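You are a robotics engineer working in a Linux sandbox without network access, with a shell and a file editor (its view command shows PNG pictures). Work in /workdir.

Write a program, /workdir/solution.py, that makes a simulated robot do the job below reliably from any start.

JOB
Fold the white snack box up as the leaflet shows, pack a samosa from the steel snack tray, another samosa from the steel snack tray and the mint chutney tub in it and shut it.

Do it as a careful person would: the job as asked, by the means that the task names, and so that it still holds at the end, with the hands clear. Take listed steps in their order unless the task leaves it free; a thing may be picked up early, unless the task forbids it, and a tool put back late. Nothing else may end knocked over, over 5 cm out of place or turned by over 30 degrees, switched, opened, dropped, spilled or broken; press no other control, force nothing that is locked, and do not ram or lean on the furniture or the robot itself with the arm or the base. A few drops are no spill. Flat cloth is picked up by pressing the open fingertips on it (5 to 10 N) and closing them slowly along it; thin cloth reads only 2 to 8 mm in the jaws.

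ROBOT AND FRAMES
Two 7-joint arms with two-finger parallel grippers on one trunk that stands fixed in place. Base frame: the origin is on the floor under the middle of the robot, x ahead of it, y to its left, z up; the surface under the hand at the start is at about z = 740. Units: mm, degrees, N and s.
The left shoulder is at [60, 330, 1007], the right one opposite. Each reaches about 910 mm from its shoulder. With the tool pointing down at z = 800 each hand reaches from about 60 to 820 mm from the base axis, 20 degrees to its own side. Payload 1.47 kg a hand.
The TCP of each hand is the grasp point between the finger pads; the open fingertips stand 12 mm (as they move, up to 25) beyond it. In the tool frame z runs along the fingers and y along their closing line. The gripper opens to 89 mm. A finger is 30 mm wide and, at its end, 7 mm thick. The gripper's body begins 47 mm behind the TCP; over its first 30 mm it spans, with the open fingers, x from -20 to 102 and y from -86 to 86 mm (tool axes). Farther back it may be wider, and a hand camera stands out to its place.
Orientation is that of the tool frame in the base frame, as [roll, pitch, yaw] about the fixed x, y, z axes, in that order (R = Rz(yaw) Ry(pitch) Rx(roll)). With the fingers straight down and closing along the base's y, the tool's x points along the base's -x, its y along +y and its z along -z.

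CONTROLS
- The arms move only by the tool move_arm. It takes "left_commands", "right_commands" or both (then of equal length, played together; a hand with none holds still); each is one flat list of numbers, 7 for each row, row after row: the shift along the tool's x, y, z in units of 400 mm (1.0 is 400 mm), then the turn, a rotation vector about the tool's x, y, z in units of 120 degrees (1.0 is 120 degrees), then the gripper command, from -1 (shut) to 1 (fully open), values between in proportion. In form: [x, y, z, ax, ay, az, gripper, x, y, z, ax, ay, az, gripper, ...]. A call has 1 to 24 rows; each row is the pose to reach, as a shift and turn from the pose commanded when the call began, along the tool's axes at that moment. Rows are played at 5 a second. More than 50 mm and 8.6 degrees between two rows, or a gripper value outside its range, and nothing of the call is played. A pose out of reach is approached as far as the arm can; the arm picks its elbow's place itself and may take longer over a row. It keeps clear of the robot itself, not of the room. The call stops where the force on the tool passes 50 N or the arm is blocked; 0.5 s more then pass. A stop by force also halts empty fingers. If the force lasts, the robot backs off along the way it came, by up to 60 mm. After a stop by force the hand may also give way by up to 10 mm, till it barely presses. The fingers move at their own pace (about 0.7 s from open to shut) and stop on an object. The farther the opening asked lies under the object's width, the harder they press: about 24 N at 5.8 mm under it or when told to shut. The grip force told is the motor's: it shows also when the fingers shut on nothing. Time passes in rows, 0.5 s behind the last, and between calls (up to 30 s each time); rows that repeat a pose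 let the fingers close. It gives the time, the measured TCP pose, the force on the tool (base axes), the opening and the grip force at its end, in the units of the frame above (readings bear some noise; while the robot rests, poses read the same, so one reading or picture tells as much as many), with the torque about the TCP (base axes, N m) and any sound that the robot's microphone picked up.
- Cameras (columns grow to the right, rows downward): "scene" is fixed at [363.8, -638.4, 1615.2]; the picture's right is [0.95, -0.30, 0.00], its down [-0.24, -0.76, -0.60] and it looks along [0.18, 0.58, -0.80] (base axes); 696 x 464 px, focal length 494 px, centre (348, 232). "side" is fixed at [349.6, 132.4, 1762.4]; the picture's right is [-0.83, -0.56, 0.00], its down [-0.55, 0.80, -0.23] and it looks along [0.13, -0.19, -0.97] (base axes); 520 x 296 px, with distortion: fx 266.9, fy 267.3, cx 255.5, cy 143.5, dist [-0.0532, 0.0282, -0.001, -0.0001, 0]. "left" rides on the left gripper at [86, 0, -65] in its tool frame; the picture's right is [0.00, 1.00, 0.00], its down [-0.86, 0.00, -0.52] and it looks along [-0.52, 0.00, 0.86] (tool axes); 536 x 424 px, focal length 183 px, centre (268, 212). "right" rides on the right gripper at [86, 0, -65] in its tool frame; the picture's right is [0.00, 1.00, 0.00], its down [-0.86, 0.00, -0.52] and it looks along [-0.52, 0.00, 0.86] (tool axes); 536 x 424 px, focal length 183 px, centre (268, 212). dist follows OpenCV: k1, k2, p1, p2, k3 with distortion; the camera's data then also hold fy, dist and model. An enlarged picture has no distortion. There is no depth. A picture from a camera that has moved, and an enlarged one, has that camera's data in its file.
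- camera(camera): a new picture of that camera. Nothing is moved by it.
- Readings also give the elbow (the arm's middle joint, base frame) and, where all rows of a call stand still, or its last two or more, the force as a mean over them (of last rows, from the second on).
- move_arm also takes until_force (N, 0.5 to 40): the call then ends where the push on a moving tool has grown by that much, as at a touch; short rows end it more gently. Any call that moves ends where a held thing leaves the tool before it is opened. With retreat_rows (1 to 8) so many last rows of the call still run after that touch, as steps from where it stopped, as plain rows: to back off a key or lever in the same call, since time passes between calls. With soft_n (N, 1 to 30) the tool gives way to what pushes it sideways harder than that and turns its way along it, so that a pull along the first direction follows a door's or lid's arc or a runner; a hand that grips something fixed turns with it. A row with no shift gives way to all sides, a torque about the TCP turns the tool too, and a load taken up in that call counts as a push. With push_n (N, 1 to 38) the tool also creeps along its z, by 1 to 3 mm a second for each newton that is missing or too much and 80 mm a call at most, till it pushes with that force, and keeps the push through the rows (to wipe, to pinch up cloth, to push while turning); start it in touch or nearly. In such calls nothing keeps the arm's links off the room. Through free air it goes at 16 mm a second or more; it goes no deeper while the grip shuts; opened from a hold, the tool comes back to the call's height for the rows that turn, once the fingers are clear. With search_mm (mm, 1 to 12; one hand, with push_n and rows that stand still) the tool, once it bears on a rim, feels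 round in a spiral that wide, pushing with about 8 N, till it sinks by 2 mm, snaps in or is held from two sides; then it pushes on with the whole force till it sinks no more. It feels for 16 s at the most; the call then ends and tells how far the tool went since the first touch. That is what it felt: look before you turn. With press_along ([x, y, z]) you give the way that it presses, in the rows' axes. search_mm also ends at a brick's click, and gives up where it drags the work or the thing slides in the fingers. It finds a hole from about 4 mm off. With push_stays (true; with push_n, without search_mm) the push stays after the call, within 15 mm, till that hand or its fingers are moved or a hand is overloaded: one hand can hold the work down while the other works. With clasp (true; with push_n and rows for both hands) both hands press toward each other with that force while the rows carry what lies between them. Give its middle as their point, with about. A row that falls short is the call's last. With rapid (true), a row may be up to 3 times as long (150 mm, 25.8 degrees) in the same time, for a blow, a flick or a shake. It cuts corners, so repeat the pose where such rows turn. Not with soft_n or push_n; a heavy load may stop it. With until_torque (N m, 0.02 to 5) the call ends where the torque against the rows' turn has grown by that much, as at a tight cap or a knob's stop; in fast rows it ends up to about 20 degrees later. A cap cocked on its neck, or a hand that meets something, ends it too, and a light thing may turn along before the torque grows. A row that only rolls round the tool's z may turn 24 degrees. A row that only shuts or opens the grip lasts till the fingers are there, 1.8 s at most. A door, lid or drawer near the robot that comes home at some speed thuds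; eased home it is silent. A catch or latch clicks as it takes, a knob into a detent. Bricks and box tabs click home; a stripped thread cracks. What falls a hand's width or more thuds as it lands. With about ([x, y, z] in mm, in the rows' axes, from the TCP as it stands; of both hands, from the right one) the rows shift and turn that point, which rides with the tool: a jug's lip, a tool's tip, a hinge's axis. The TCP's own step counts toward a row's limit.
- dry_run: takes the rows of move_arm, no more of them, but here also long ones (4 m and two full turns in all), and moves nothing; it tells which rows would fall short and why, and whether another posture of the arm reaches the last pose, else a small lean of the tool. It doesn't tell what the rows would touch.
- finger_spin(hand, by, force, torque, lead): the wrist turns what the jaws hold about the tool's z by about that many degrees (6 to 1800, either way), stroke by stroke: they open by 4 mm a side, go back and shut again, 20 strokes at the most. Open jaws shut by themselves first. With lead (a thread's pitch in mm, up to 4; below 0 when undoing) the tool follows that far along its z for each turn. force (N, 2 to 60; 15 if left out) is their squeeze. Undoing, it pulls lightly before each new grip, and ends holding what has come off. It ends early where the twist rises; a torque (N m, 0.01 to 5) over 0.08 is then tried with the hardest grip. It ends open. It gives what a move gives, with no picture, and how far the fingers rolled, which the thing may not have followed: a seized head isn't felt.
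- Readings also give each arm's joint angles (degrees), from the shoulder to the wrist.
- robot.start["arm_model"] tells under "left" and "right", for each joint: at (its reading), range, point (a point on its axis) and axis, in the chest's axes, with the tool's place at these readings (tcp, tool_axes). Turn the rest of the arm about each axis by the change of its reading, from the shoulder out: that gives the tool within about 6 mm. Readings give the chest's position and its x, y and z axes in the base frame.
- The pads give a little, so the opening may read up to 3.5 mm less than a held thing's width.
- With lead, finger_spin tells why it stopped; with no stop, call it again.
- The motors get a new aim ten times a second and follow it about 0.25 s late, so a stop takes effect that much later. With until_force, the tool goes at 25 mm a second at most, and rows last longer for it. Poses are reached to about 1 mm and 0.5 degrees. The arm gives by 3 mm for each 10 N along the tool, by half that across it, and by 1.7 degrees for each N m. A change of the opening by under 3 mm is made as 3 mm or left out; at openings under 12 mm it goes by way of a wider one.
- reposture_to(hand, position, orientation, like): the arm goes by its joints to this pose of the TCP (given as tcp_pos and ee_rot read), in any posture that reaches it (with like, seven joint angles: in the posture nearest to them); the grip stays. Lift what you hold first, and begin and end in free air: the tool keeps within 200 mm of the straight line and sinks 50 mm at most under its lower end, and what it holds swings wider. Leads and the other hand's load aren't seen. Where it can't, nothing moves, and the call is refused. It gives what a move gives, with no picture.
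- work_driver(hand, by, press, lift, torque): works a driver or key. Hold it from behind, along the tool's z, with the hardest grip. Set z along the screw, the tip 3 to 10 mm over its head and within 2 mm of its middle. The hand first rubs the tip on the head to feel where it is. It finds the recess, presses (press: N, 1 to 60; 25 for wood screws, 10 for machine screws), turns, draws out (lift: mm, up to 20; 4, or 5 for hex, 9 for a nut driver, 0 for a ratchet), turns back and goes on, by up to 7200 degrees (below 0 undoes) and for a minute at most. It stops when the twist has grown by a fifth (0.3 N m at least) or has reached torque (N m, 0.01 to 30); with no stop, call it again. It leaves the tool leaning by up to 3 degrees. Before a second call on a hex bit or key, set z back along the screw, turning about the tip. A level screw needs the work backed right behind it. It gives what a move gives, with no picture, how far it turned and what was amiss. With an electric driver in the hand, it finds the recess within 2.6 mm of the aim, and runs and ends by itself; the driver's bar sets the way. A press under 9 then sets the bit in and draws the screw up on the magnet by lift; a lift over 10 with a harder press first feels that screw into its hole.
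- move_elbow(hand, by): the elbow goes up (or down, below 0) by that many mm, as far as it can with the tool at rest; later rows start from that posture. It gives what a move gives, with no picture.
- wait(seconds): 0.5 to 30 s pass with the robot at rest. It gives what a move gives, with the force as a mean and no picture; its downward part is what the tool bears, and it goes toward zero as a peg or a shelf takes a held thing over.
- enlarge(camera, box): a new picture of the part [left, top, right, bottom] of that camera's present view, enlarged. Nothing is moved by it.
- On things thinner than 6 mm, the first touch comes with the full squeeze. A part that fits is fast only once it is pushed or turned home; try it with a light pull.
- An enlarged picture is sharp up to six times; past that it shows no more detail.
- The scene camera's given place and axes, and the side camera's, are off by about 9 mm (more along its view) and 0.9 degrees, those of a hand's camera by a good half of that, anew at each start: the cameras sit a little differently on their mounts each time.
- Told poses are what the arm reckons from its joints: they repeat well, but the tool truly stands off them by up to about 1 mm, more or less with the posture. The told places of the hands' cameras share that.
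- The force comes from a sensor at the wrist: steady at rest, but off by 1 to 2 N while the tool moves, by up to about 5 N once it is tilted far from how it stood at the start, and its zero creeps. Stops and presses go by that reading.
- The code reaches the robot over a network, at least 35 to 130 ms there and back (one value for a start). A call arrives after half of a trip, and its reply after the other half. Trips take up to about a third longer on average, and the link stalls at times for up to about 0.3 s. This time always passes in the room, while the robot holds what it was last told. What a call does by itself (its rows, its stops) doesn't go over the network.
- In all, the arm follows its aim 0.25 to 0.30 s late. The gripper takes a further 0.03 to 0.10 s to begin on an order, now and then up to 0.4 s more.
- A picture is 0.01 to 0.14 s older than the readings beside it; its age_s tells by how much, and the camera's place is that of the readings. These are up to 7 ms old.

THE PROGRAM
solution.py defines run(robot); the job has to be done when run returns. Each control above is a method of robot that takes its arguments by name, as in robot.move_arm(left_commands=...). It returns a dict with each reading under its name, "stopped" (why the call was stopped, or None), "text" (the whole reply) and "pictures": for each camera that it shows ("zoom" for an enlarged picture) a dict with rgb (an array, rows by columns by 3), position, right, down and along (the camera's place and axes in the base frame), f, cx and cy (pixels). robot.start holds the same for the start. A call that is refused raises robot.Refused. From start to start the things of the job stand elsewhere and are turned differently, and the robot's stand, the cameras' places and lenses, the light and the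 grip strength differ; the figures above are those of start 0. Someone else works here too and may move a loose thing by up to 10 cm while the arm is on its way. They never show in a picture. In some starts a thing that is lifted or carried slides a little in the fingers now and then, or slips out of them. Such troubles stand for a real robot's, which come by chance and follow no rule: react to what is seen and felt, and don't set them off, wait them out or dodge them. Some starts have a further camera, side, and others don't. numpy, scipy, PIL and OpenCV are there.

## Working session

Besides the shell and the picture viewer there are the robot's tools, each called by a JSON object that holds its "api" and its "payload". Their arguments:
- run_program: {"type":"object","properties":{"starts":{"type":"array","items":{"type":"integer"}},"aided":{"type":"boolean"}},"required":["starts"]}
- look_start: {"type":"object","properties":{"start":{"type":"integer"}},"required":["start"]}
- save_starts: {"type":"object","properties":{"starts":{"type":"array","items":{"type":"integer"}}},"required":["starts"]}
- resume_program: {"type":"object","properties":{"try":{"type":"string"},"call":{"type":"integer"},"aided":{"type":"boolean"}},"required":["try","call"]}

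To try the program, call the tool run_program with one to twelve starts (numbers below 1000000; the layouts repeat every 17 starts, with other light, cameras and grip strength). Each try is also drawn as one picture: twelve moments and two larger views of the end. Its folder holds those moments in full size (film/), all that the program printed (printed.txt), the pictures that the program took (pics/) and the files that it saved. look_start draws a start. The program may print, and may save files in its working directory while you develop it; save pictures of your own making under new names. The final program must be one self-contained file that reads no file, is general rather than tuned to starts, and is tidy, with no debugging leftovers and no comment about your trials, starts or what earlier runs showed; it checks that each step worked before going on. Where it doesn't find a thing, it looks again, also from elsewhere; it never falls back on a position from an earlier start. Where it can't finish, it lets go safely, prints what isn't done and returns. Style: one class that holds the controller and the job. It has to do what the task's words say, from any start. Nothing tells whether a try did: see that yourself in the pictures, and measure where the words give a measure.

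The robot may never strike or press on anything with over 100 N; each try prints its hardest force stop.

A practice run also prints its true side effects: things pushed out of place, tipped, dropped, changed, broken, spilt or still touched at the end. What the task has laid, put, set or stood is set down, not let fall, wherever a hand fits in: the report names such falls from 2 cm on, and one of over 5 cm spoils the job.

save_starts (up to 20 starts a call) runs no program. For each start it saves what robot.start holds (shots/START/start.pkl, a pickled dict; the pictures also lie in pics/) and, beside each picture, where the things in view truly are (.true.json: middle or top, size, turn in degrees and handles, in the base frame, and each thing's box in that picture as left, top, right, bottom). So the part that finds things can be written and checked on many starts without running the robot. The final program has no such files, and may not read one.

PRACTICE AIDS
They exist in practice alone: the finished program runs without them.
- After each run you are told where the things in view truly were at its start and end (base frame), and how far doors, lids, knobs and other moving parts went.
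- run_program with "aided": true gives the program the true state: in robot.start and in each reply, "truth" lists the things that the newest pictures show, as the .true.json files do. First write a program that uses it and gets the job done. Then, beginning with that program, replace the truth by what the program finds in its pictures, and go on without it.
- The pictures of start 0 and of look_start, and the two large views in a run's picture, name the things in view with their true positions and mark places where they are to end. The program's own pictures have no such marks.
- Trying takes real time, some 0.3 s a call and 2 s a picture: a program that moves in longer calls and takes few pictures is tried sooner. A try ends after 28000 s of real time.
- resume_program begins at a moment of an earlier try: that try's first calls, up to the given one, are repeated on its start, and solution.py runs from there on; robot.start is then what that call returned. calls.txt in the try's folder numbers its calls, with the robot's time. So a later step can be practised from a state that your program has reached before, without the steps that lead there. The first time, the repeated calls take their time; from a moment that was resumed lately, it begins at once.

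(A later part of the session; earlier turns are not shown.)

```bash
cd /workdir; cat src/p1.py src/p2.py
```

```text
"""Fold a snack box from its flat blank, pack two samosas and a chutney tub in it, and shut it.

Lengths are in mm, angles in degrees and forces in N. The box frame has its origin on the counter
under the middle of the floor, x toward the robot, y toward the lid and z up. Headings in that
frame count from x toward y.
"""
import re
from types import SimpleNamespace

import cv2
import numpy as np
from scipy import ndimage
from scipy.optimize import least_squares
from scipy.spatial.transform import Rotation

HANDS = ('left', 'right')
COUNTER = 740.0
UP = np.array([0.0, 0.0, 1.0])


def other_hand(hand):
    return HANDS[hand == 'left']


def vec(*values):
    return np.array(values, float)


def unit(v):
    return v / np.linalg.norm(v, axis=-1, keepdims=True)


def cos(angle):
    return np.cos(np.radians(angle))


def sin(angle):
    return np.sin(np.radians(angle))


def wrap(angle):
    return (angle + 180) % 360 - 180


def way(angle):
    """The level unit vector with this heading."""
    return vec(cos(angle), sin(angle), 0)


def heading(v):
    return np.degrees(np.arctan2(v[1], v[0]))


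def turn(axis, angle):
    return Rotation.from_rotvec(unit(np.asarray(axis, float)) * np.radians(angle)).as_matrix()


def tip_length(opening):
    """How far the fingertips stand beyond the TCP; they swing forward as they close."""
    return np.sqrt(55 ** 2 - (opening / 2 - 9) ** 2) - 30


ROUND = np.array([way(angle) for angle in range(0, 360, 6)])


def blank_panels():
    """The flat blank: name -> (parent, point on the crease, heading away from it, outline).

    The floor and the back wall both count from the counter, since either may lie on it while the other is tipped up.
    """
    def whole(*half):
        return list(half) + [(-x, y) for x, y in reversed(half)]

    panels = {
        'floor': (None, (0, 79.6), -90, whole((96, -79.6), (96, 79.6))),
        'front wall': ('floor', (0, -79.6), -90, whole((96, -79.6), (96, -135.8))),
        'wall top': ('front wall', (0, -135.8), -90, whole((94, -135.8), (94, -140.5))),
        'inner wall': ('wall top', (0, -140.5), -90, whole(
            (94, -140.5), (91, -193.8), (69, -193.8), (67, -196), (37, -196), (35, -193.8))),
        'back wall': (None, (0, 79.6), 90, whole((96, 79.6), (96, 135.6))),
        'lid': ('back wall', (0, 135.6), 90, whole((92.5, 135.6), (92.5, 287))),
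        'flap': ('lid', (0, 287), 90, whole((89, 287), (76.8, 336.8))),
    }
    ear = [(98, 77.2), (150.7, 77.2), (150.7, 116.3), (140.5, 136.3), (98, 136.3)]
    wing = [(92.5, 140), (100, 142), (112, 148.5), (123, 161), (135, 179), (141.8, 196), (141.8, 264.2), (92.5, 283.7)]
    for name, sx in (('near', 1), ('far', -1)):
        side = [(96, -77.2), (152, -77.2), (152, 77.2), (96, 77.2)]
        panels[f'{name} side'] = ('floor', (96 * sx, 0), 90 - 90 * sx, [(x * sx, y) for x, y in side])
        panels[f'{name} wing'] = ('lid', (92.5 * sx, 0), 90 - 90 * sx, [(x * sx, y) for x, y in wing])
        for end, sy in (('back', 1), ('front', -1)):
            panels[f'{name} {end} ear'] = (f'{name} side', (0, 77.2 * sy), 90 * sy, [(x * sx, y * sy) for x, y in ear])
    return panels


PANELS = blank_panels()
NAMES = list(PANELS)

# What the pictures are fitted to: the box's x, y and yaw, each crease's angle, each camera's mounting error,
# and how far each arm stands off the place that it reckons.
POSE = slice(0, 3)
CREASE = {name: 3 + i for i, name in enumerate(NAMES)}
FRONT = [CREASE['front wall'], CREASE['wall top'], CREASE['inner wall']]
LID = [CREASE['back wall'], CREASE['lid']]
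TIP = [CREASE['floor'], CREASE['back wall']]
MOUNT = {'left': slice(-16, -10), 'right': slice(-10, -4)}
OFFSET = {'left': [-4, -3], 'right': [-2, -1]}
STATE_SIZE = 3 + len(NAMES) + 16


def panel_chart():
    """A map of the flat blank, two cells a mm, that holds each panel's number (-1 off the card)."""
    chart = np.full((1200, 1200), -1, np.int16)
    for i, name in enumerate(NAMES):
        cells = (np.array(PANELS[name][3]) + (300, 230)) * 2
        cv2.fillPoly(chart, [np.round(cells * 8).astype(np.int32)], i, shift=3)
    return chart


CHART = panel_chart()


def panel_at(points):
    cells = np.clip(np.round((points[..., :2] + (300, 230)) * 2), 0, 1199).astype(int)
    return CHART[cells[..., 1], cells[..., 0]]


def edge_samples():
    """Points along every panel's outline, with the outward normal, and whether the card is cut there or which crease it is."""
    rows = []
    for i, name in enumerate(NAMES):
        outline = np.array(PANELS[name][3], float)
        sense = np.sign(cv2.contourArea(outline.astype(np.float32), oriented=True))
        for a, b in zip(outline, np.roll(outline, -1, axis=0)):
            count = int(np.linalg.norm(b - a) / 6)
            dx, dy = unit(b - a) * sense
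            rows += [(i, *(a + (b - a) * (k + 0.5) / count), 1, dy, -dx, 0) for k in range(count)]
    rows = np.array(rows)
    panel, point, normal = rows[:, 0].astype(int), rows[:, 1:4], rows[:, 4:7]
    neighbour = panel_at(point + 0.9 * normal)
    return SimpleNamespace(panel=panel, point=point, normal=normal, cut=neighbour < 0, crease=CREASE['floor'] + np.maximum(panel, neighbour))


EDGES = edge_samples()


def folded(state):
    """Each panel's rotation and shift from the flat blank to the box frame."""
    rotations, shifts = {None: np.eye(3)}, {None: np.zeros(3)}
    for name, (parent, point, away, _) in PANELS.items():
        pivot, fold = vec(*point, 1), turn(way(away - 90), state[CREASE[name]])
        rotations[name] = rotations[parent] @ fold
        shifts[name] = shifts[parent] + rotations[parent] @ (pivot - fold @ pivot)
    return np.array([rotations[name] for name in NAMES]), np.array([shifts[name] for name in NAMES])


def pixels(image, uv):
    """The image's values at these (column, row) places, interpolated."""
    flat = uv.reshape(-1, 2).astype(np.float32)
    padded = np.resize(flat, (len(flat) // 512 + 1, 512, 2))
    values = cv2.remap(image, padded, None, cv2.INTER_LINEAR, borderMode=cv2.BORDER_REPLICATE)
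    return values.reshape(-1, *image.shape[2:])[:len(flat)].reshape(uv.shape[:-1] + image.shape[2:])


def signed_distance(mask):
    return ndimage.distance_transform_edt(mask) - ndimage.distance_transform_edt(~mask)


MAP_CELL = 4
MAP = np.dstack(np.meshgrid(np.arange(100, 1000, MAP_CELL), np.arange(-800, 700, MAP_CELL), COUNTER, indexing='ij'))


def stage_needs():
    """What each stage of the job asks of the place where the box lies, in the box frame.

    hold: which hand pins the card, at what y, with what force and lean.
    front, lid: where that hand's wrist goes, as (x, y, the camera's heading).
    clear: circles (x, y, radius) that the fingers need free. firm: the same, where they bear on the counter.
    raises: the panels that no longer lie on the counter after it.
    """
    on_floor, on_lid = (0, -55, -90), (0, 73, -90)
    ears = [(x, y) for x in (-125, 125) for y in (60, 160)]
    stages = {
        'sides': dict(
            hold=('front', -70, 24, 0), front=[on_floor], lid=[(167, 5, 180), (110, 5, 180), (-135, 35, 180)],
            clear=[(-174, 10, 24), (174, 10, 24)], firm=[(157, 5, 10)], raises=('side', ' ear')),
        'back ears': dict(
            hold=('front', -70, 24, 0), front=[on_floor], lid=[(x, y, 90) for x, y in ears],
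            clear=[(-125, 150, 28), (125, 150, 28)]),
        'front ears': dict(
            hold=('lid', 70, 24, 0), front=[(x, -y, -90) for x, y in ears], lid=[(0, 55, 90)],
            clear=[(-125, -150, 28), (125, -150, 28)]),
        'front wall': dict(
            hold=('lid', 70, 24, 0), front=[(0, -210, -90), (0, -50, -90), (0, -30, 180), (170, -77, 180)], lid=[(0, 55, 90)],
            clear=[(0, -218, 26)], firm=[(0, -199, 12)], raises=('front wall', 'wall top', 'inner wall')),
        'back wall': dict(front=[(0, -77, 180), (0, -195, 180)], lid=[(0, 437, 90), (0, 210, 90)], clear=[(0, 365, 26)]),
        'flap': dict(
            hold=('front', 152, 30, 20), front=[on_lid], lid=[(0, 352, 90), (0, 255, 90)],
            clear=[(0, 360, 26)], firm=[(0, 342, 12)], raises=('flap',)),
        'far wing': dict(
            hold=('front', 152, 30, 20), front=[on_lid], lid=[(-130, 250, 180)], clear=[(-164, 250, 24)], raises=('far wing',)),
        'near wing': dict(
            hold=('front', 152, 30, 20), front=[on_lid], lid=[(157, 250, 180), (100, 250, 180)],
            clear=[(164, 250, 24)], firm=[(147, 250, 10)], raises=('near wing',)),
        'packing': dict(front=[(-46, 14, 180), (46, 14, 180)]),
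        'lid': dict(front=[(0, -170, -90), (0, -100, -90)], lid=[(0, 440, 90), (0, 10, 90)], clear=[(0, 330, 30), (0, 425, 35)]),
    }
    needs, lying = {}, list(NAMES)
    for stage, given in stages.items():
        corners = np.concatenate([PANELS[name][3] for name in lying])
        along = EDGES.point[EDGES.cut & np.isin(EDGES.panel, [NAMES.index(name) for name in lying])][::5, :2]
        card = np.unique(np.round(np.concatenate([corners, along]) / 6) * 6, axis=0)
        needs[stage] = SimpleNamespace(
            hold=given.get('hold'), card=np.column_stack([card, np.full(len(card), 4)]),
            **{key: np.array(given.get(key, []), float).reshape(-1, 3) for key in ('front', 'lid', 'clear', 'firm')})
        lying = [name for name in lying if not name.endswith(given.get('raises', ()))]
    return needs


NEEDS = stage_needs()

# Panels that are pried off the counter and bent past their angle, since card springs back: the place on the crease,
# how far along it the blade moves on, the panel's length, how far it is first bent, and the angles it may rest at.
FOLDS = {
    'near side': ((96, 5), 45, 56, 159, (86, 92)),
    'far side': ((-96, 5), 45, 56, 157.5, (86, 92)),
    'flap': ((0, 287), 0, 49.8, 146, (80, 89)),
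    'far wing': ((-92.5, 250), 0, 49.3, 164, (92, 99)),
    'near wing': ((92.5, 250), 0, 49.3, 164, (92, 99)),
}
SLOTS = (('samosa', (46, 14)), ('samosa', (-46, 14)), ('chutney tub', (0, -24)))


class Trouble(Exception):
    """A step could not be done."""


class Packer:
    """The controller of both arms and the job."""

    def __init__(self, robot):
        self.robot = robot
        self.reading = robot.start
        chest = np.array(robot.start['chest position'], float)
        self.shoulder = {hand: chest + robot.start['arm_model'][hand]['point'][0] for hand in HANDS}
        self.aim = {hand: (*self.measured(hand), 89) for hand in HANDS}
        self.rest_force = {hand: np.zeros(3) for hand in HANDS}
        self.clicks = 0
        self.arms_met = False
        self.state = np.zeros(STATE_SIZE)
        self.handedness = 1
        self.hands = {}
        self.tint = {}
        self.to_edge = self.to_things = self.to_tray = self.tray = self.supply = None
        self.holding = self.carrying = None

    # ------------------------------------------------------------------ readings and moves

    def note(self, reply):
        if 'left_tcp_pos' in reply:
            self.reading = reply
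        self.clicks += sum(line.count('click') for line in reply['text'].splitlines() if line.startswith('heard'))
        self.arms_met |= 'meet the other arm' in reply['text']
        return reply

    def measured(self, hand):
        return (np.array(self.reading[f'{hand}_tcp_pos'], float),
                Rotation.from_euler('xyz', self.reading[f'{hand}_ee_rot'], degrees=True).as_matrix())

    def sync(self, hand):
        self.aim[hand] = (*self.measured(hand), self.aim[hand][2])

    def tare(self, hand):
        self.rest_force[hand] = np.array(self.reading[f'{hand}_force'], float)

    def felt(self, hand):
        """The force on the tool since it was last tared, in base axes."""
        return self.reading[f'{hand}_force'] - self.rest_force[hand]

    def wait(self, seconds):
        self.note(self.robot.wait(seconds=seconds))

    def rows(self, paths, step):
        """Cut paths of (position, rotation, opening) into rows; a None keeps what was there before."""
        rows, last = {hand: [] for hand in paths}, {hand: self.aim[hand] for hand in paths}
        for i in range(max(map(len, paths.values()))):
            legs = {}
            for hand, path in paths.items():
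                goal = [old if new is None else new for old, new in zip(last[hand], path[min(i, len(path) - 1)])]
                legs[hand] = (last[hand], goal, Rotation.from_matrix(last[hand][1].T @ goal[1]).as_rotvec(degrees=True))
                last[hand] = goal
            need = max(max(np.linalg.norm(b[0] - a[0]) / step, np.linalg.norm(spin) / 8.4) for a, b, spin in legs.values())
            count = max(1, int(np.ceil(need - 1e-6)))
            for hand, (a, b, spin) in legs.items():
                for f in np.arange(1, count + 1) / count:
                    rotation = a[1] @ Rotation.from_rotvec(spin * f, degrees=True).as_matrix()
                    rows[hand].append((a[0] + (b[0] - a[0]) * f, rotation, a[2] + (b[2] - a[2]) * f))
        return rows

    def encode(self, hand, rows):
        origin, axes, _ = self.aim[hand]
        numbers = []
        for position, rotation, opening in rows:
            spin = Rotation.from_matrix(axes.T @ rotation).as_rotvec(degrees=True)
            numbers += [*((position - origin) @ axes / 400), *(spin / 120), np.clip(opening / 44.5 - 1, -1, 1)]
        return [float(n) for n in numbers]

    def play(self, paths, step=45, **options):
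        """Move the hands along their paths, by at most step mm a row. Gives why they stopped early, or None."""
        rows, resumes = self.rows(paths, step), 12
        while total := len(next(iter(rows.values()))):
            count = int(np.ceil(total / np.ceil(total / 24)))
            commands = {f'{hand}_commands': self.encode(hand, rows[hand][:count]) for hand in rows}
            reply = self.note(self.robot.move_arm(**commands, **options))
            stopped = reply['stopped']
            for hand in rows:
                self.aim[hand] = rows[hand][count - 1]
                miss = np.linalg.norm(self.measured(hand)[0] - self.aim[hand][0])
                short = 'short' in reply['text'] and miss > 6 and not stopped
                if stopped or short or 'push_n' in options:
                    self.sync(hand)
                if short and 'push_n' not in options:
                    raise Trouble(f'the {hand} arm fell short of its pose')
            if stopped and 'left the tool' in stopped and not self.carrying and resumes:
                played = min(int(re.search(r'\d+', stopped).group()), total - 1)
                rows, resumes = self.rows({hand: rest[played:] for hand, rest in rows.items()}, step), resumes - 1
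                continue
            if stopped and ('left the tool' in stopped or 'until_force' in options):
                return stopped
            if stopped:
                raise Trouble(stopped)
            rows = {hand: rest[count:] for hand, rest in rows.items()}
        return None

    def move(self, hand, path, step=45, **options):
        return self.play({hand: path}, step, **options)

    def press(self, hand, force, direction=-UP, rows=6, opening=None, **options):
        """Bear on something with this force."""
        along = [float(v) for v in direction @ self.aim[hand][1]]
        return self.move(hand, [(None, None, opening)] * rows, push_n=force, press_along=along, **options)

    def settle(self, hand, path):
        """Move into free air and rest there. A press leaves the robot's own aim deeper than the tool, so take it afresh."""
        self.move(hand, path + [(None, None, None)])
        goal = self.aim[hand]
        self.sync(hand)
        if np.linalg.norm(self.aim[hand][0] - goal[0]) > 3:
            self.move(hand, [goal])

    def within_reach(self, hand, position, fingers=-UP, least=0):
        """The nearest place at the same height that the arm reaches, with the fingers pointing this way."""
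        wrist = position - 247 * fingers - self.shoulder[hand]
        out = wrist * (1, 1, 0)
        return position - out + unit(out) * np.clip(np.linalg.norm(out), least, 66 + np.sqrt(644 ** 2 - wrist[2] ** 2))

    def way_up(self, hand, height):
        """A path straight up to this height over the counter, that bends in where the arm is too short for that."""
        (x, y, z), axes, _ = self.aim[hand]
        levels = np.linspace(z, max(z, COUNTER + height), 3)[1:]
        return [(self.within_reach(hand, vec(x, y, level), axes[:, 2]), None, None) for level in levels]

    def rise(self, hand, height):
        self.settle(hand, self.way_up(hand, height))

    def twist(self, hand, position, rotation):
        """How far the wrist is turned from having its camera away from the shoulder, and the tool's tilt."""
        tilt = Rotation.align_vectors([rotation[:, 2]], [-UP])[0]
        return wrap(heading(tilt.inv().apply(rotation[:, 0])) - heading(position - self.shoulder[hand])), tilt.as_rotvec()

    def route(self, hand, goal, height):
        """A path up, across and gently down, on which the wrist turns the way that keeps it off its stop."""
        start = self.aim[hand]
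        a, b = (vec(*pose[0][:2], max(pose[0][2], COUNTER + height)) for pose in (start, goal))
        (twist_a, tilt_a), (twist_b, tilt_b) = self.twist(hand, *start[:2]), self.twist(hand, *goal[:2])
        path = self.way_up(hand, height)
        for f in (1 / 3, 2 / 3, 1):
            position = a + (b - a) * f
            level = self.tool_axes(heading(position - self.shoulder[hand]) + twist_a + (twist_b - twist_a) * f)
            axes = Rotation.from_rotvec(tilt_a + (tilt_b - tilt_a) * f).as_matrix() @ level
            path.append((self.within_reach(hand, position, axes[:, 2]), axes, start[2] + (goal[2] - start[2]) * f))
        return path + [(goal[0] + UP * gap, *goal[1:]) for gap in (30, 15, 6, 0) if gap == 0 or goal[0][2] + gap < b[2]]

    def travel(self, hand, goal, height=125):
        return self.move(hand, self.route(hand, goal, height))

    def reposture(self, hand, position, rotation, swivel=0):
        """Go to a pose in free air by the joints, ending with the elbow up over the line to the tool, or swivelled out from there."""
        sign = -1 if hand == 'left' else 1
        out = position - self.shoulder[hand]
        shoulder, elbow = (np.interp(np.hypot(*out[:2]), (300, 660), ends) for ends in ((-10, 50), (165, 75)))
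        like = vec(sign * heading(out), shoulder, 0, elbow, 0, 180 - shoulder - elbow, -sign * self.twist(hand, position, rotation)[0])
        like += swivel * vec(-0.85, 0, 1, 0, -0.9, 0, 0.55)
        self.note(self.robot.reposture_to(
            hand=hand, position=[float(v) for v in position], like=[float(v) for v in like],
            orientation=[float(v) for v in Rotation.from_matrix(rotation).as_euler('xyz', degrees=True)]))
        self.sync(hand)

    @staticmethod
    def tool_axes(camera_heading, nod=0):
        """Fingers down, the camera toward this heading (base frame); a nod leans the hand toward its camera."""
        x, z = way(camera_heading) * cos(nod) - UP * sin(nod), -UP * cos(nod) - way(camera_heading) * sin(nod)
        return np.column_stack([x, np.cross(z, x), z])

    # ------------------------------------------------------------------ poses about the box

    def place(self, x, y, z):
        origin, axes = self.frame()
        return origin + axes @ vec(x, y, z)

    def in_box(self, points):
        origin, axes = self.frame()
        return (points - origin) @ axes

    def direction(self, angle):
        return self.frame()[1] @ way(angle)

    def between(self, at, camera, opening, nod=0):
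        """The pose with the point midway between the fingertips at this place of the box frame."""
        axes = self.tool_axes(heading(self.direction(camera)), nod)
        return self.place(*at) - axes[:, 2] * tip_length(opening), axes, opening

    def pad(self, at, toward, camera, opening, lean=0):
        """The pose with the tip of one pad, the one toward this heading, at this place; a lean dips that pad."""
        side = self.direction(toward)
        axes = turn(np.cross(UP, side), lean) @ self.tool_axes(heading(self.direction(camera)))
        side = side * cos(lean) - UP * sin(lean)
        return self.place(*at) - side * opening / 2 - axes[:, 2] * tip_length(opening), axes, opening

    def blade(self, at, push, camera, lean=0, opening=16):
        """The pose with the leading corners of the fingertips' narrow sides at this place; it leans the way it pushes."""
        sign = np.sign(cos(camera - push))
        position, axes, _ = self.between(at, camera, opening, lean * sign)
        return position - axes[:, 0] * 15 * sign, axes, opening
```

```bash
cd /workdir; cat src/p3.py src/p4.py
```

```text
    # ------------------------------------------------------------------ seeing the box

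    def prepare(self, hand, picture):
        """A hand camera's picture with the maps that the searches use."""
        rgb = picture['rgb'].astype(np.float32)
        log = np.log(cv2.GaussianBlur(rgb, (0, 0), 0.6) + 12)
        grey = rgb.mean(axis=2)
        black = (grey < 0.3 * np.percentile(grey, 80)).astype(np.uint8)
        hidden = cv2.dilate(cv2.morphologyEx(black, cv2.MORPH_OPEN, np.ones((6, 6))), np.ones((7, 7)))
        view = SimpleNamespace(
            hand=hand, rgb=rgb, log=log, warmth=log[..., 0] - log[..., 2], f=picture['f'],
            centre=vec(picture['cx'], picture['cy']) - 0.5, position=np.array(picture['position'], float),
            axes=np.array([picture['right'], picture['down'], picture['along']], float).T)
        hidden[:3], hidden[int(view.centre[1] + 0.8 * view.f):], hidden[:, :3], hidden[:, -3:] = 1, 1, 1, 1
        rays = unit(np.dstack([*((np.indices(grey.shape)[::-1].T - view.centre) / view.f).T, np.ones(grey.shape)])) @ view.axes.T
        other, axes = self.measured(other_hand(hand))
        balls = [(other - back * axes[:, 2], 56) for back in range(85, 250, 40)] + [(self.measured(hand)[0], 38)] * (self.carrying == hand)
        for centre, radius in balls:
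            hidden[rays @ (centre - view.position) > np.sqrt(np.sum((centre - view.position) ** 2) - radius ** 2)] = 1
        view.clear = (1 - hidden).astype(np.float32)
        return view

    def photograph(self, hand):
        reply = self.note(self.robot.camera(camera=hand))
        return self.prepare(hand, reply['pictures'][hand])

    def eye(self, view, state=None):
        """The camera's place and axes, corrected for its mounting error."""
        state = self.state if state is None else state
        shift, spin = state[MOUNT[view.hand]].reshape(2, 3)
        position = view.position + view.axes @ shift + vec(*state[OFFSET[view.hand]], 0)
        return position, view.axes @ Rotation.from_rotvec(spin, degrees=True).as_matrix()

    def project(self, view, points, state=None):
        position, axes = self.eye(view, state)
        p = (points - position) @ axes
        return np.where(p[..., 2:] > 20, p[..., :2] / np.maximum(p[..., 2:], 20) * view.f + view.centre, -50)

    def frame(self, state=None):
        """The box frame's origin and axes. It is left-handed where the lid lies to the left."""
        x, y, yaw = (self.state if state is None else state)[POSE]
        return vec(x, y, COUNTER), np.column_stack([way(yaw) * self.handedness, way(yaw + 90), UP])

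    def placed(self, state):
        """Each panel's rotation and shift from the flat blank to the base frame."""
        origin, axes = self.frame(state)
        rotations, shifts = folded(state)
        return axes @ rotations, origin + shifts @ axes.T

    def edges_in(self, view, state):
        """The edge samples that this view should show: as a dark cut face, as an outline or as the ridge of a fold."""
        rotations, shifts = self.placed(state)
        own = rotations[EDGES.panel]
        points = np.einsum('nij,nj->ni', own, EDGES.point) + shifts[EDGES.panel]
        normals, faces = np.einsum('nij,nj->ni', own, EDGES.normal), own[:, :, 2]
        eye = self.eye(view, state)[0]
        rays, ranges = unit(points - eye), np.linalg.norm(points - eye, axis=1)
        width, facing = -2 * np.sum(normals * rays, axis=1) * view.f / ranges, np.sign(np.sum(faces * rays, axis=1))
        across = unit(np.cross(np.cross(normals, faces), rays))
        across *= np.sign(np.sum(across * normals, axis=1))[:, None]
        fold = state[EDGES.crease] * ~EDGES.cut
        dark, ridge = EDGES.cut & (width > 1.1), (fold > 30) & (facing > 0)
        offset = normals * np.tan(np.radians(fold.clip(0, 100) / 2))[:, None] - faces * (facing * ~dark)[:, None]
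        points = points + offset
        ranges = np.linalg.norm(points - eye, axis=1)

        def first_card(targets):
            lines = np.einsum('pji,nj->pni', rotations, unit(targets - eye))
            starts = np.einsum('pji,pj->pi', rotations, eye - shifts)[:, None]
            reach = (1 - starts[..., 2]) / (lines[..., 2] + 1e-9)
            hit = (panel_at(starts + reach[..., None] * lines) == np.arange(len(NAMES))[:, None]) & (reach > 0)
            return np.where(hit, reach, np.inf).min(axis=0)

        aside = across * (1.5 + 2 * ranges / view.f)[:, None]
        ahead, beyond, within = first_card(points), first_card(points + aside), first_card(points - aside)
        uv = self.project(view, points, state)
        shown = (dark | ridge | EDGES.cut & (beyond > ranges + 12)) & (np.minimum(ahead, beyond) > ranges - 0.8 - 4 * ridge)
        shown &= (pixels(view.clear, uv) > 0.99) & (within > ranges - 15)
        return SimpleNamespace(
            panel=EDGES.panel[shown], flat=(EDGES.point + np.einsum('nji,nj->ni', own, offset))[shown], point=points[shown],
            across=across[shown], uv=uv[shown], normal=unit(self.project(view, points + across, state)[shown] - uv[shown]),
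            dark=dark[shown], width=width[shown], scale=np.maximum(view.f / ranges[shown], 1),
            outline=(np.isinf(beyond) & np.isfinite(within))[shown])

    @staticmethod
    def response(view, edges, offsets):
        """How much the picture looks like each edge, at these offsets (pixels) along its normal."""
        along = edges.normal[:, None, ::-1] * (1, -1)

        def profile(shift):
            uv = edges.uv[:, None] + edges.normal[:, None] * (offsets * edges.scale[:, None] + shift[:, None])[..., None]
            return np.mean([pixels(view.log, uv + along * k) for k in (-1.5, 0, 1.5)], axis=0)

        span = np.where(edges.dark, edges.width / 2 + 1.2, 0.9)
        before, middle, after = profile(-span), profile(0 * span), profile(span)
        valley = np.minimum(before, after)[..., 2] - middle[..., 2] + 0.2 * (before + after - 2 * middle)[..., 2]
        step = after - before
        step = np.hypot(step.mean(axis=2), step[..., 0] - step[..., 2])
        return np.where(edges.dark[:, None], valley / 0.2, step / 0.08)

    def search(self, view, span, spin, step):
        """Put the box where its outline best parts white card from the warmer counter; gives that share."""
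        edges = self.edges_in(view, self.state)
        keep = np.flatnonzero(edges.outline)
        if len(keep) < 12:
            return 0
        keep = keep[::len(keep) // 150 + 1]
        origin = self.frame()[0]
        probes = np.array([edges.point[keep] + edges.across[keep] * step * k for k in (0.8, -0.8)]) - origin
        warmth = cv2.GaussianBlur(view.warmth, (0, 0), 0.5 + step / 6)
        grid = np.arange(-span, span + 1e-6, step)
        shifts = np.array([(x, y, 0) for x in grid for y in grid])
        best = (-1, None)
        for angle in np.arange(-spin, spin + 1e-6, step * 0.4):
            uv = self.project(view, origin + (probes @ turn(UP, angle).T)[:, None] + shifts[None, :, None])
            outside, inside = pixels(warmth, uv)
            scores = np.mean(np.tanh((outside - inside) / 0.06) * pixels(view.clear, uv).min(axis=0), axis=1)
            best = max(best, (scores.max(), (*shifts[scores.argmax(), :2], angle)))
        self.state[POSE] += best[1]
        return best[0]

    def search_crease(self, view, name):
        """Set a crease to the angle at which the edges that swing with it show best; gives how well they show."""
        _, hinge, away, _ = PANELS[name]
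        family = [name]
        for other in NAMES:
            family += [other] * (PANELS[other][0] in family)
        angles = np.append(np.arange(-48 * name.endswith(' ear'), 61 if name.endswith((' wall', 'floor')) else 121, 3), self.angle(name))
        state, scores = self.state.copy(), []
        for angle in angles:
            state[CREASE[name]] = angle
            edges = self.edges_in(view, state)
            swinging = np.isin(edges.panel, [NAMES.index(other) for other in family]) & ((edges.flat - vec(*hinge, 0)) @ way(away) > 8)
            strength = np.tanh(self.response(view, edges, vec(-1, 0, 1)).max(axis=1).clip(0) ** 2)
            scores.append(np.sum(strength[swinging] - 0.3) - 0.1 * min(abs(angle - self.angle(name)), 20))
        self.state[CREASE[name]] = angles[int(np.argmax(scores))]
        return max(scores)

    def fit(self, views, slack, radii=(5, 2.5, 1.5)):
        """Fit the state to the edges in the views; slack says how far each entry may be off. Gives the share of edges found."""
        free, prior = np.flatnonzero(slack), self.state.copy()
        for radius in radii:
            offsets, matches, expected = np.arange(-radius, radius + 0.1, 0.25), [], 0
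            for view in views:
                edges = self.edges_in(view, self.state)
                response = self.response(view, edges, offsets)
                peak = np.argmax(response * np.exp(-0.3 * (offsets / radius) ** 2), axis=1)
                found = (response[np.arange(len(peak)), peak] > 0.6) & (peak > 0) & (peak < len(offsets) - 1)
                seen, gauge = edges.uv + edges.normal * (offsets[peak] * edges.scale)[:, None], edges.normal / edges.scale[:, None]
                matches.append((view, edges.panel[found], edges.flat[found], gauge[found], seen[found]))
                expected += len(peak)

            def misses(values):
                state = prior.copy()
                state[free] = values
                rotations, shifts = self.placed(state)
                out = []
                for view, panel, flat, gauge, seen in matches:
                    points = np.einsum('nij,nj->ni', rotations[panel], flat) + shifts[panel]
                    out.append(np.sum((self.project(view, points, state) - seen) * gauge, axis=1) / (0.3 * radius + 0.3))
                return np.concatenate(out + [(values - prior[free]) / slack[free]])

            result = least_squares(misses, self.state[free], loss='cauchy', x_scale=slack[free], max_nfev=12)
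            self.state[free] = result.x
        return np.sum(abs(result.fun[:-len(free)]) < 1.3) / max(expected, 40)

    def locate(self, view, creases=()):
        """Take the box's pose from a picture, and the angles of the creases that may have changed. Gives the fit's share, or 0."""
        slack = np.zeros(STATE_SIZE)
        slack[POSE] = 6, 6, 2
        slack[[i for i in CREASE.values() if abs(self.state[i]) > 3]] = 1.5
        slack[FRONT] *= self.angle('front wall') < 80
        slack[[CREASE[name] for name in creases]] = 5
        before, fits = self.state.copy(), []
        for searches in ([None], [(20, 11.2, 4)] * 2, [(120, 48, 8), (20, 11.2, 4)]):
            self.state = before.copy()
            for search in searches:
                if search:
                    self.search(view, *search)
                self.fit([view], slack)
                for name in creases:
                    self.search_crease(view, name)
            fits.append((self.fit([view], slack), self.state))
            if fits[-1][0] > 0.8:
                break
        share, state = max(fits, key=lambda fit: fit[0])
        self.state = state if share > 0.62 else before
        return share * (share > 0.62)

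    def still_there(self, hand):
        """Whether a picture from where the hand is shows the box about where it was last seen."""
        known = self.state.copy()
        in_place = self.locate(self.photograph(hand)) and np.linalg.norm((self.state - known)[POSE] * (1, 1, 2)) < 15
        self.state = known
        return in_place

    def angle(self, name):
        return self.state[CREASE[name]]

    def hover(self, hand, spot, camera=None, height=125):
        """Bring the open hand to this spot, its camera as near to that heading (box frame) as the wrist allows."""
        spot = self.within_reach(hand, spot, least=230)
        out = heading(spot - self.shoulder[hand])
        twist = 0 if camera is None else np.clip(wrap(heading(self.direction(camera)) - out), -150, 150)
        self.settle(hand, self.route(hand, (spot, self.tool_axes(out + twist), 89), height))

    def inspect(self, hand, y, *creases):
        """Look at the box from above this place on its middle line, and from higher up if that fails."""
        for x, z in ((0, 150), (40, 230)):
            self.hover(hand, self.place(x, y, z + 40 * (self.angle('back wall') > 10)), -90 if hand == self.hands['front'] else 90)
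            view = self.photograph(hand)
            if self.locate(view, creases):
                break
        else:
            raise Trouble('the box was lost from sight')
        if self.holding and np.linalg.norm(self.in_box(self.measured(self.holding.hand)[0]) - self.holding.at) > 18:
            raise Trouble('the box has moved under the hand that holds it')
        return view

    # ------------------------------------------------------------------ seeing the counter and the snacks

    def overview(self, aside):
        """Pictures from high over the counter, each camera looking straight down."""
        for hand, y in zip(HANDS, (200, -250)):
            self.rise(hand, 200)
            self.move(hand, [(vec(400, self.aim[hand][0][1], 1070), None, 89)])
            self.reposture(hand, vec(400, y + aside, 1060), self.tool_axes(0, -31))
        return [self.photograph(hand) for hand in HANDS]

    def spot_blank(self, view):
        """Search a whole picture for the flat blank."""
        self.state[POSE] = *(view.position[:2] + (-25, 50)), 180
        found = self.search(view, 220, 180, 11) > 0.42
        self.search(view, 12, 4.8, 4)
        return found

    def survey(self):
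        """Find the blank, learn from it how the hand cameras sit, map the counter and find the snacks."""
        for aside in (0, 0, -120, 120):
            self.state[:] = 0
            views = self.overview(aside)
            if not any(self.spot_blank(view) for view in reversed(views)):
                continue
            spots = sorted((self.place(0, y, 190) for y in (-120, 180)), key=lambda spot: -spot[1])
            spots = {hand: self.within_reach(hand, spot, least=230) for hand, spot in zip(HANDS, spots)}
            for twists in ((0, 0), (45, 90, 90), (0, -90, -90)):
                self.play({hand: [(spot, self.tool_axes(heading(spot - self.shoulder[hand]) + twist), 89) for twist in twists]
                           for hand, spot in spots.items()})
                views += [self.photograph(hand) for hand in HANDS]
            slack = np.zeros(STATE_SIZE)
            slack[POSE] = 20, 20, 5
            for hand in HANDS:
                slack[MOUNT[hand]], slack[OFFSET[hand]] = (5, 5, 8, 0.6, 0.6, 0.6), 1.5
            if self.fit(views, slack, (12, 8, 5, 2.5, 1.5)) < 0.75:
                continue
            self.state[OFFSET['left'] + OFFSET['right']] = 0
            self.map_counter(views)
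            snacks = max((self.snacks_in(view) for view in views), key=len)
            if snacks:
                self.supply = np.mean([snack.middle for snack in snacks], axis=0)
                self.map_tray()
                self.handedness = 1 if self.supply[1] > self.place(0, 70, 0)[1] else -1
                self.hands['front'], self.hands['lid'] = HANDS[::self.handedness]
                return
        raise Trouble('the flat box and the snacks were not found')

    def from_above(self, view, points):
        """The picture's log colours at these points, and which of the points it shows from steeply above."""
        uv = self.project(view, points)
        steep = unit(self.eye(view)[0] - points)[..., 2] > 0.45
        return pixels(view.log, uv), (pixels(view.clear, uv) > 0.99) & steep

    def hues(self, view, colour):
        """Warmth and greenness of log colours, with the white card as zero."""
        colour = colour - self.tint[view.hand][0]
        return colour @ (1, 0, -1), colour @ (-0.5, 1, -0.5)

    def like_counter(self, view, colour):
        (warmth, green), (usual_warmth, usual_green) = (self.hues(view, c) for c in (colour, self.tint[view.hand][1]))
        return (warmth > 0.55 * usual_warmth) & (warmth < 2.6 * usual_warmth) & (abs(green - usual_green) < 0.07)

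    def map_counter(self, views):
        """Map how far each spot of the counter is from its edge, and from the things that stand on it."""
        card = panel_at(self.in_box(MAP)) >= 0
        inside = signed_distance(card) * MAP_CELL
        seen = [self.from_above(view, MAP) for view in views]
        for hand in HANDS:
            self.tint[hand] = [
                np.median(np.concatenate([colour[shown & zone] for view, (colour, shown) in zip(views, seen) if view.hand == hand]), axis=0)
                for zone in (inside > 12, (inside < -10) & (inside > -60))]
        votes = sum(shown & self.like_counter(view, colour) & (colour[..., 1] > self.tint[view.hand][1][1] - 0.9)
                    for view, (colour, shown) in zip(views, seen))
        looks = sum(shown for _, shown in seen)
        bare = ndimage.binary_opening(votes > 0.4 * looks, iterations=2)
        labels = ndimage.label(bare | (inside > -9))[0]
        bare &= labels == np.median(labels[card])

        def hulls(*masks):
            filled = np.zeros(card.shape, np.uint8)
            for mask in masks:
                cv2.fillConvexPoly(filled, cv2.convexHull(np.argwhere(mask)[:, ::-1].astype(np.int32)), 1)
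            return filled > 0

        self.to_edge = signed_distance(hulls(bare)) * MAP_CELL
        labels, count = ndimage.label(ndimage.binary_opening((self.to_edge > 10) & (looks > 0) & ~bare & (inside < -4.5), iterations=2))
        self.to_things = signed_distance(~hulls(*(labels == i + 1 for i in range(count)))) * MAP_CELL

    def map_tray(self):
        """Take the thing that the snacks lie on for the tray: a rectangle, whose corner may stand on the blank."""
        labels = ndimage.label(self.to_things < 0)[0]
        label = labels.flat[np.argmin(np.linalg.norm(MAP - self.supply, axis=2) + 1e4 * (labels == 0))]
        middle, sides, angle = cv2.minAreaRect(MAP[labels == label][:, :2].astype(np.float32))
        middle = vec(*middle, COUNTER)
        self.tray = middle, angle + 90 * np.argmin(sides), min(sides)
        beyond = abs((MAP - middle) @ np.column_stack([way(angle), way(angle + 90)])) - np.divide(sides, 2) + 15
        self.to_tray = np.linalg.norm(beyond.clip(0), axis=2) + beyond.max(axis=2).clip(None, 0) - 15
        self.to_things = np.minimum(self.to_things, self.to_tray)

    @staticmethod
    def samosas(grid, cell, golden):
        """The triangles in a mask of the golden cells of a grid; two that touch are parted at their neck."""
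        labels, count = ndimage.label(ndimage.distance_transform_edt(golden) * cell > 10)
        away, nearest = ndimage.distance_transform_edt(labels == 0, return_indices=True)
        labels = labels[tuple(nearest)] * (golden & (away * cell < 20))
        found = []
        for points in (grid[labels == i + 1] for i in range(count)):
            middle = points.mean(axis=0)
            reaches = ((points - middle) @ ROUND.T).max(axis=0)
            apex = np.degrees(np.angle(reaches @ (ROUND @ (1, 1j, 0)) ** 3)) / 3
            if 1200 < len(points) * cell ** 2 < 3200 and reaches.max() < 48:
                found.append(SimpleNamespace(kind='samosa', middle=middle, points=points, closings=apex + vec(0, 120, 240)))
        return found

    @staticmethod
    def tubs(grid, cell, green):
        """The round labels in a grid's greenness, which glare may wash out."""
        found = []
        for level in (0.14, 0.1, 0.07, 0.05):
            mask = (green > level).astype(np.uint8)
            for operation, width in ((cv2.MORPH_CLOSE, 4), (cv2.MORPH_OPEN, 3)):
                mask = cv2.morphologyEx(mask, operation, cv2.getStructuringElement(cv2.MORPH_ELLIPSE, (2 * int(width / cell / 2) + 1,) * 2))
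            for hull in map(cv2.convexHull, cv2.findContours(mask, cv2.RETR_EXTERNAL, cv2.CHAIN_APPROX_SIMPLE)[0]):
                moments = cv2.moments(hull)
                if 17 < np.sqrt(moments['m00'] / np.pi) * cell < 23:
                    centre = vec(moments['m10'], moments['m01']) / moments['m00']
                    middle = grid[0, 0] + vec(*centre[::-1], 0) * cell
                    is_round = moments['m00'] > 0.8 * np.pi * np.sum((hull - centre) ** 2, axis=2).max()
                    if is_round and all(np.linalg.norm(tub.middle - middle) > 25 for tub in found):
                        found.append(SimpleNamespace(kind='chutney tub', middle=middle, points=middle + 25.5 * ROUND, closings=range(0, 360, 15)))
        return found

    def snacks_in(self, view):
        """The samosas and tubs in a picture, with their outlines on the counter and the distance to the tray's rim."""
        eye = self.eye(view)[0]
        cell = (eye[2] - COUNTER) / 230
        steps = np.arange(-280, 281) * cell
        grid = np.dstack(np.meshgrid(eye[0] + steps, eye[1] + steps, COUNTER, indexing='ij'))

        def hues_at(height):
            uv = self.project(view, grid + UP * height)
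            framed = np.all((uv > 0) & (uv < view.log.shape[1::-1]), axis=2)
            return [hue * framed for hue in self.hues(view, pixels(view.log, uv))]

        warmth, green = hues_at(27)
        snacks = self.samosas(grid, cell, np.minimum(hues_at(7)[0], hues_at(21)[0]) > 0.45)
        snacks += self.tubs(grid, cell, green * (warmth < 0.35))
        snacks = [snack for snack in snacks if self.mapped(self.to_edge, snack.middle) > 0]
        colour, shown = self.from_above(view, grid + UP * 12)
        to_rim = abs(signed_distance(ndimage.binary_opening(self.like_counter(view, colour) & shown, iterations=3)) * cell + 5) - 5
        for snack in snacks:
            snack.to_rim = lambda points: pixels(to_rim.astype(np.float32), (points[:, 1::-1] - grid[0, 0, 1::-1]) / cell)
        return snacks

    @staticmethod
    def mapped(field, points):
        return pixels(field.astype(np.float32), (points[..., 1::-1] - MAP[0, 0, 1::-1]) / MAP_CELL)
```

```bash
cd /workdir; cat src/p5.py
```

```text
    # ------------------------------------------------------------------ making room

    def laid(self, poses, points):
        """Where points of the box frame lie on the counter, for many poses (x, y, yaw) of the box."""
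        x, y, c, s = points[:, 0] * self.handedness, points[:, 1], cos(poses[:, 2:]), sin(poses[:, 2:])
        return np.dstack([poses[:, :1] + c * x - s * y, poses[:, 1:2] + s * x + c * y])

    def room(self, field, poses, circles):
        """By how many mm these circles of the box frame stay within a map's free part, for many poses of the box."""
        return np.min(self.mapped(field, self.laid(poses, circles)) - circles[:, 2], axis=1, initial=np.inf)

    def reach(self, hand, poses, wrists):
        """By how many mm each pose of the box lets a hand's wrist go to these places (x, y, the camera's heading)."""
        spots, camera = self.laid(poses, wrists), poses[:, 2:] + 90 + (wrists[:, 2] - 90) * self.handedness
        out = spots - self.shoulder[hand][:2]
        distance, twist = np.linalg.norm(out, axis=2), wrap(camera - heading(out.T).T)
        to_other = np.linalg.norm(spots - self.shoulder[other_hand(hand)][:2], axis=2)
        return np.min([700 - distance, distance - 205, to_other - 235, 3 * (165 - abs(twist))], axis=(0, 2), initial=np.inf)

    def elbow_room(self, poses):
        """By how many mm the wrist that pries up the near side clears the forearm of the hand that holds the floor."""
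        holding, prying = self.laid(poses, vec([0, -55], [116, 5])).transpose(1, 0, 2)
        forearm = unit(self.shoulder[self.hands['front']][:2] - holding)
        along = np.sum((prying - holding) * forearm, axis=1, keepdims=True).clip(0)
        return np.linalg.norm(prying - holding - forearm * along, axis=1) - 110

    def margin(self, poses, stage):
        """By how many mm each pose of the box leaves a stage the room and the reach that it needs."""
        needs = NEEDS[stage]
        margins = [self.room(self.to_things, poses, needs.card), self.room(self.to_things, poses, needs.clear),
                   self.room(self.to_edge, poses, needs.card) + 35, self.room(self.to_edge, poses, needs.firm)]
        if stage == 'sides':
            margins.append(self.elbow_room(poses))
        return np.min(margins + [self.reach(hand, poses, getattr(needs, role)) for role, hand in self.hands.items()], axis=0)

    def better_pose(self, stage):
        """A pose of the box that suits this stage and more of the next ones than its present pose does, or None."""
        here, ahead = self.state[POSE], list(NEEDS)[list(NEEDS).index(stage):]
        steps = np.arange(-168, 169, 8)
        moves = np.stack(np.meshgrid(steps, steps, np.arange(-48, 49, 4)), axis=-1).reshape(-1, 3)
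        moves = moves[np.argsort(abs(moves).sum(axis=1))]
        if stage != next(iter(NEEDS)) and self.margin(here[None], stage)[0] >= 0:
            return None
        touching = min(self.room(self.to_things, here[None], NEEDS[stage].card)[0] - 3, 0)
        for part in (0.15, 0.3, 0.5, 0.75):
            moves = moves[self.room(self.to_things, here + moves * part, NEEDS[stage].card) >= touching]
        lasting = np.minimum.accumulate([self.margin(here + moves, name) for name in ahead])
        worth = 50 * (lasting >= 0) + 50 * (lasting >= 6) + np.clip(lasting, -40, 14)
        best = np.argmax(worth.sum(axis=0) + 9 * worth[0] - np.hypot(moves[:, 0], moves[:, 1]) / 8 - abs(moves[:, 2]) / 2)
        gained = np.sum(lasting[:, best] >= 0) > np.sum(lasting[:, 0] >= 0) or lasting[0, 0] < min(lasting[0, best] - 4, 0)
        return here + moves[best] if gained else None

    def poses_along(self, start, goal, pose_of):
        """The hand poses that pose_of() gives while the box is thought to go from one pose to another."""
        known, poses = self.state[POSE].copy(), []
        for part in np.linspace(0, 1, 5):
            self.state[POSE] = start + (goal - start) * part
            poses.append(pose_of())
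        self.state[POSE] = known
        return poses

    def side_grip(self, hand, poses):
        """How one open hand best bears on a flat side wall: so narrow a panel turns with the fingers."""
        def ease(grip):
            x, camera = grip
            return min(self.reach(hand, poses, vec([x, 0, camera])).min(),
                       self.room(self.to_edge, poses, vec([x, -45, 15], [x, 45, 15])).min(),
                       self.room(self.to_things, poses, vec([x + 86 * cos(camera), 0, 0])).min())

        x, camera = max(((x, camera) for x in (-124, 124) for camera in (0, 180)), key=ease)
        return {hand: ((x, 0, 2), camera, 89)}

    def drag(self, goal, alone=False):
        """Draw the open blank along under the fingertips of both hands, or of the lid's hand alone; it lags behind them."""
        here = self.state[POSE].copy()
        shift = (goal - here) * min(1, 130 / np.linalg.norm((goal - here) * (1, 1, 3)))
        ends = np.array([here - 0.15 * shift, here + 1.2 * shift])
        grips = self.side_grip(self.hands['lid'], ends) if alone else {
            self.hands['front']: ((0, -130, 2), 180, 0), self.hands['lid']: ((0, 200, 2), 180, 0)}
        paths = {hand: self.poses_along(*ends, lambda: self.between(*grip)) for hand, grip in grips.items()}
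        for hand, path in paths.items():
            self.travel(hand, (path[0][0] + 3 * UP, *path[0][1:]))
        force = 14 if alone else 9
        self.play({hand: [(None, None, None)] * 6 for hand in paths}, push_n=force)
        self.play({hand: [(vec(*p[:2], self.aim[hand][0][2]), r, w) for p, r, w in path] for hand, path in paths.items()}, 10, push_n=force)
        self.state[POSE] += shift
        for hand in paths:
            self.rise(hand, 125)

    def drag_from_tray(self, depth):
        """Draw the blank straight out from under the tray, while the other hand holds the tray down by its farther long rim."""
        hand, (middle, across, width) = self.hands['front'], self.tray
        rim = max((middle + way(across) * side * (width / 2 - 6) for side in (-1, 1)), key=lambda p: np.linalg.norm(p - self.place(0, 0, 0)))
        camera = min((across, across + 180), key=lambda angle: abs(wrap(angle - heading(rim - self.shoulder[hand]))))
        self.travel(hand, (rim + 60 * UP, self.tool_axes(camera), 60))
        if not self.move(hand, [(rim + 22 * UP, None, None)], 4, until_force=4):
            raise Trouble("the tray's rim was not felt")
        self.press(hand, 14, push_stays=True)
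        self.drag(self.state[POSE] + unit(middle - rim) * (depth + 12), alone=True)
        self.rise(hand, 125)

    def turn_round(self):
        """Turn a blank whose lid points at the tray, by the way that keeps it clear of things and well on the counter."""
        hand, wanted, card = self.hands['lid'], 90 + 90 * self.handedness, NEEDS['sides'].card[::2]
        if abs(wrap(self.state[POSE][2] - wanted)) < 60:
            return
        axes = np.arange(200, 760, 20), -self.handedness * np.arange(-160, 760, 20), np.arange(0, 360, 7.5)
        grid = np.stack(np.meshgrid(*axes, indexing='ij'), axis=-1)
        poses = grid.reshape(-1, 3)
        room = np.min([self.room(self.to_things, poses, card), self.room(self.to_edge, poses, card) + 75,
                       220 - abs(np.linalg.norm(poses[:, :2] - self.shoulder[hand][:2], axis=1) - 470)], axis=0)
        toll = (1 + np.maximum(35 - room, 0) ** 2 / 50).reshape(grid.shape[:3])
        to_go, turned = np.full(toll.shape, np.inf), abs(wrap(grid[..., 2] - wanted)) < 20
        to_go[turned] = -np.min([self.margin(grid[turned], stage) for stage in NEEDS], axis=0).clip(None, 10)
        for _ in range(120):
            to_go = np.minimum(to_go, ndimage.minimum_filter(to_go, 3, mode=('nearest', 'nearest', 'wrap')) + toll)
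        self.hover(self.hands['front'], self.supply + 200 * UP)
        for _ in range(14):
            self.inspect(hand, 70)
            shifts = grid - self.state[POSE]
            shifts[..., 2] = wrap(shifts[..., 2])
            distance = np.linalg.norm(shifts * (1, 1, 3), axis=-1)
            start = node = np.unravel_index(np.argmin(distance), distance.shape)
            for _ in range(4):
                around = [tuple((node + np.array(step) - 1) % toll.shape) for step in np.ndindex(3, 3, 3)]
                node = min(around, key=lambda near: to_go[near] + 0.01 * np.sum(np.subtract(near, node) != 0))
            if turned[start] and distance[node] < 60:
                return
            self.drag(self.state[POSE] + shifts[node], alone=True)
        raise Trouble('the blank would not turn round')

    def pinch_front(self):
        """Hold the box by the middle of its locked front wall."""
        hand = self.hands['front']
        self.travel(hand, self.between((0, -77.3, 70), 180, 36))
        if self.move(hand, [self.between((0, -77.3, 36), 180, 36)], 5, until_force=4):
            raise Trouble('something is in the way of the hand that holds the box')
        self.holding = SimpleNamespace(hand=hand, hold=None, at=self.in_box(self.aim[hand][0]))
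        self.move(hand, [(None, None, 0)] * 2)
        if self.reading[f'{hand}_grip_width'] < 2:
            raise Trouble('the front wall is not between the fingers')

    def pull(self, goal):
        """Slide the box along by its front wall."""
        self.pinch_front()
        path = self.poses_along(self.state[POSE].copy(), goal, lambda: self.between((0, -77.3, 33), 180, 0))
        self.move(self.hands['front'], path[1:], 12)
        self.state[POSE] = goal
        self.release()

    def release(self):
        if self.holding:
            hand, self.holding = self.holding.hand, None
            if self.aim[hand][2] < 36:
                self.move(hand, [(None, None, 36)] * 2)
            self.rise(hand, 125)

    def set_upright(self):
        """Pinning the raised lid down has tipped the box up behind it; press it back onto the counter by its front wall."""
        hand = self.hands['front']
        self.park(other_hand(hand))
        for _ in range(3):
            tilt = self.angle('floor')
            path = [self.between((0, 79.6 - 157 * cos(a) + 57 * sin(a), 1 + 157 * sin(a) + 57 * cos(a)), -90, 16)
                    for a in np.linspace(tilt + 8, 0, 6)]
            self.travel(hand, path[0], 170)
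            self.move(hand, path, 5, until_force=4)
            self.hover(hand, self.place(0, 0, 190), -90, 190)
            view, known, fits = self.photograph(hand), self.state, []
            for angles in ((0, tilt + 5), (tilt, 0)):
                self.state = known.copy()
                self.state[TIP] = angles
                fits.append((self.locate(view), self.state))
                if fits[-1][0] > 0.8:
                    break
            self.state = max(fits, key=lambda fit: fit[0])[1]
            if self.angle('floor') == 0:
                return
        raise Trouble('the box would not stand on its floor again')

    def park(self, hand):
        y, camera = (-200, -90) if hand == self.hands['front'] else (340, 90)
        self.hover(hand, self.place(0, y, 190), camera, 150)

    def get_ready(self, stage):
        """Bring the box to where a stage can be done, and pin it down with the hand that the stage leaves free."""
        hold = NEEDS[stage].hold
        if self.holding and self.holding.hold == hold and self.margin(self.state[None, POSE], stage)[0] >= 0:
            return
        self.release()
        if self.angle('floor') > 0:
            self.set_upright()
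        self.turn_round()
        role, y, force, lean = hold or ('front', -70, 0, 0)
        hand = self.hands[role]
        for _ in range(6):
            self.park(other_hand(hand))
            self.inspect(hand, y + (-30 if role == 'front' else 30))
            under_tray = -self.room(self.to_tray, self.state[None, POSE], NEEDS[stage].card)[0]
            if stage == 'sides' and under_tray > 4:
                self.drag_from_tray(under_tray)
            elif (goal := self.better_pose(stage)) is None:
                break
            elif self.angle('front wall') > 80:
                self.pull(goal)
            else:
                self.drag(goal)
        else:
            raise Trouble('the box would not slide to where there is room')
        if self.margin(self.state[None, POSE], stage)[0] < -12:
            raise Trouble('there is no room for this on the counter')
        if hold:
            side = -90 if role == 'front' else 90
            if self.arms_met:
                self.travel(hand, self.blade((0, y, 150), side, side, lean, 46))
                self.reposture(hand, *self.aim[hand][:2], swivel=35)
            self.travel(hand, self.blade((0, y, 62), side, side, lean, 46))
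            if y > 80:
                self.state[TIP] = self.angle('back wall') - 5, 0
            if self.move(hand, [self.blade((0, y, 5), side, side, lean, 46)], 5, until_force=4):
                raise Trouble('something is in the way of the hand that holds the box')
            self.tare(hand)
            self.holding = SimpleNamespace(hand=hand, hold=hold, at=self.in_box(self.aim[hand][0]))
            for part in (0.35, 1):
                self.press(hand, part * force, rows=8, push_stays=True, soft_n=1.5)
            if self.felt(hand)[2] < force / 2:
                raise Trouble('the box is not held down')
            if y > 80:
                self.inspect(self.hands['lid'], 262, 'floor')
```

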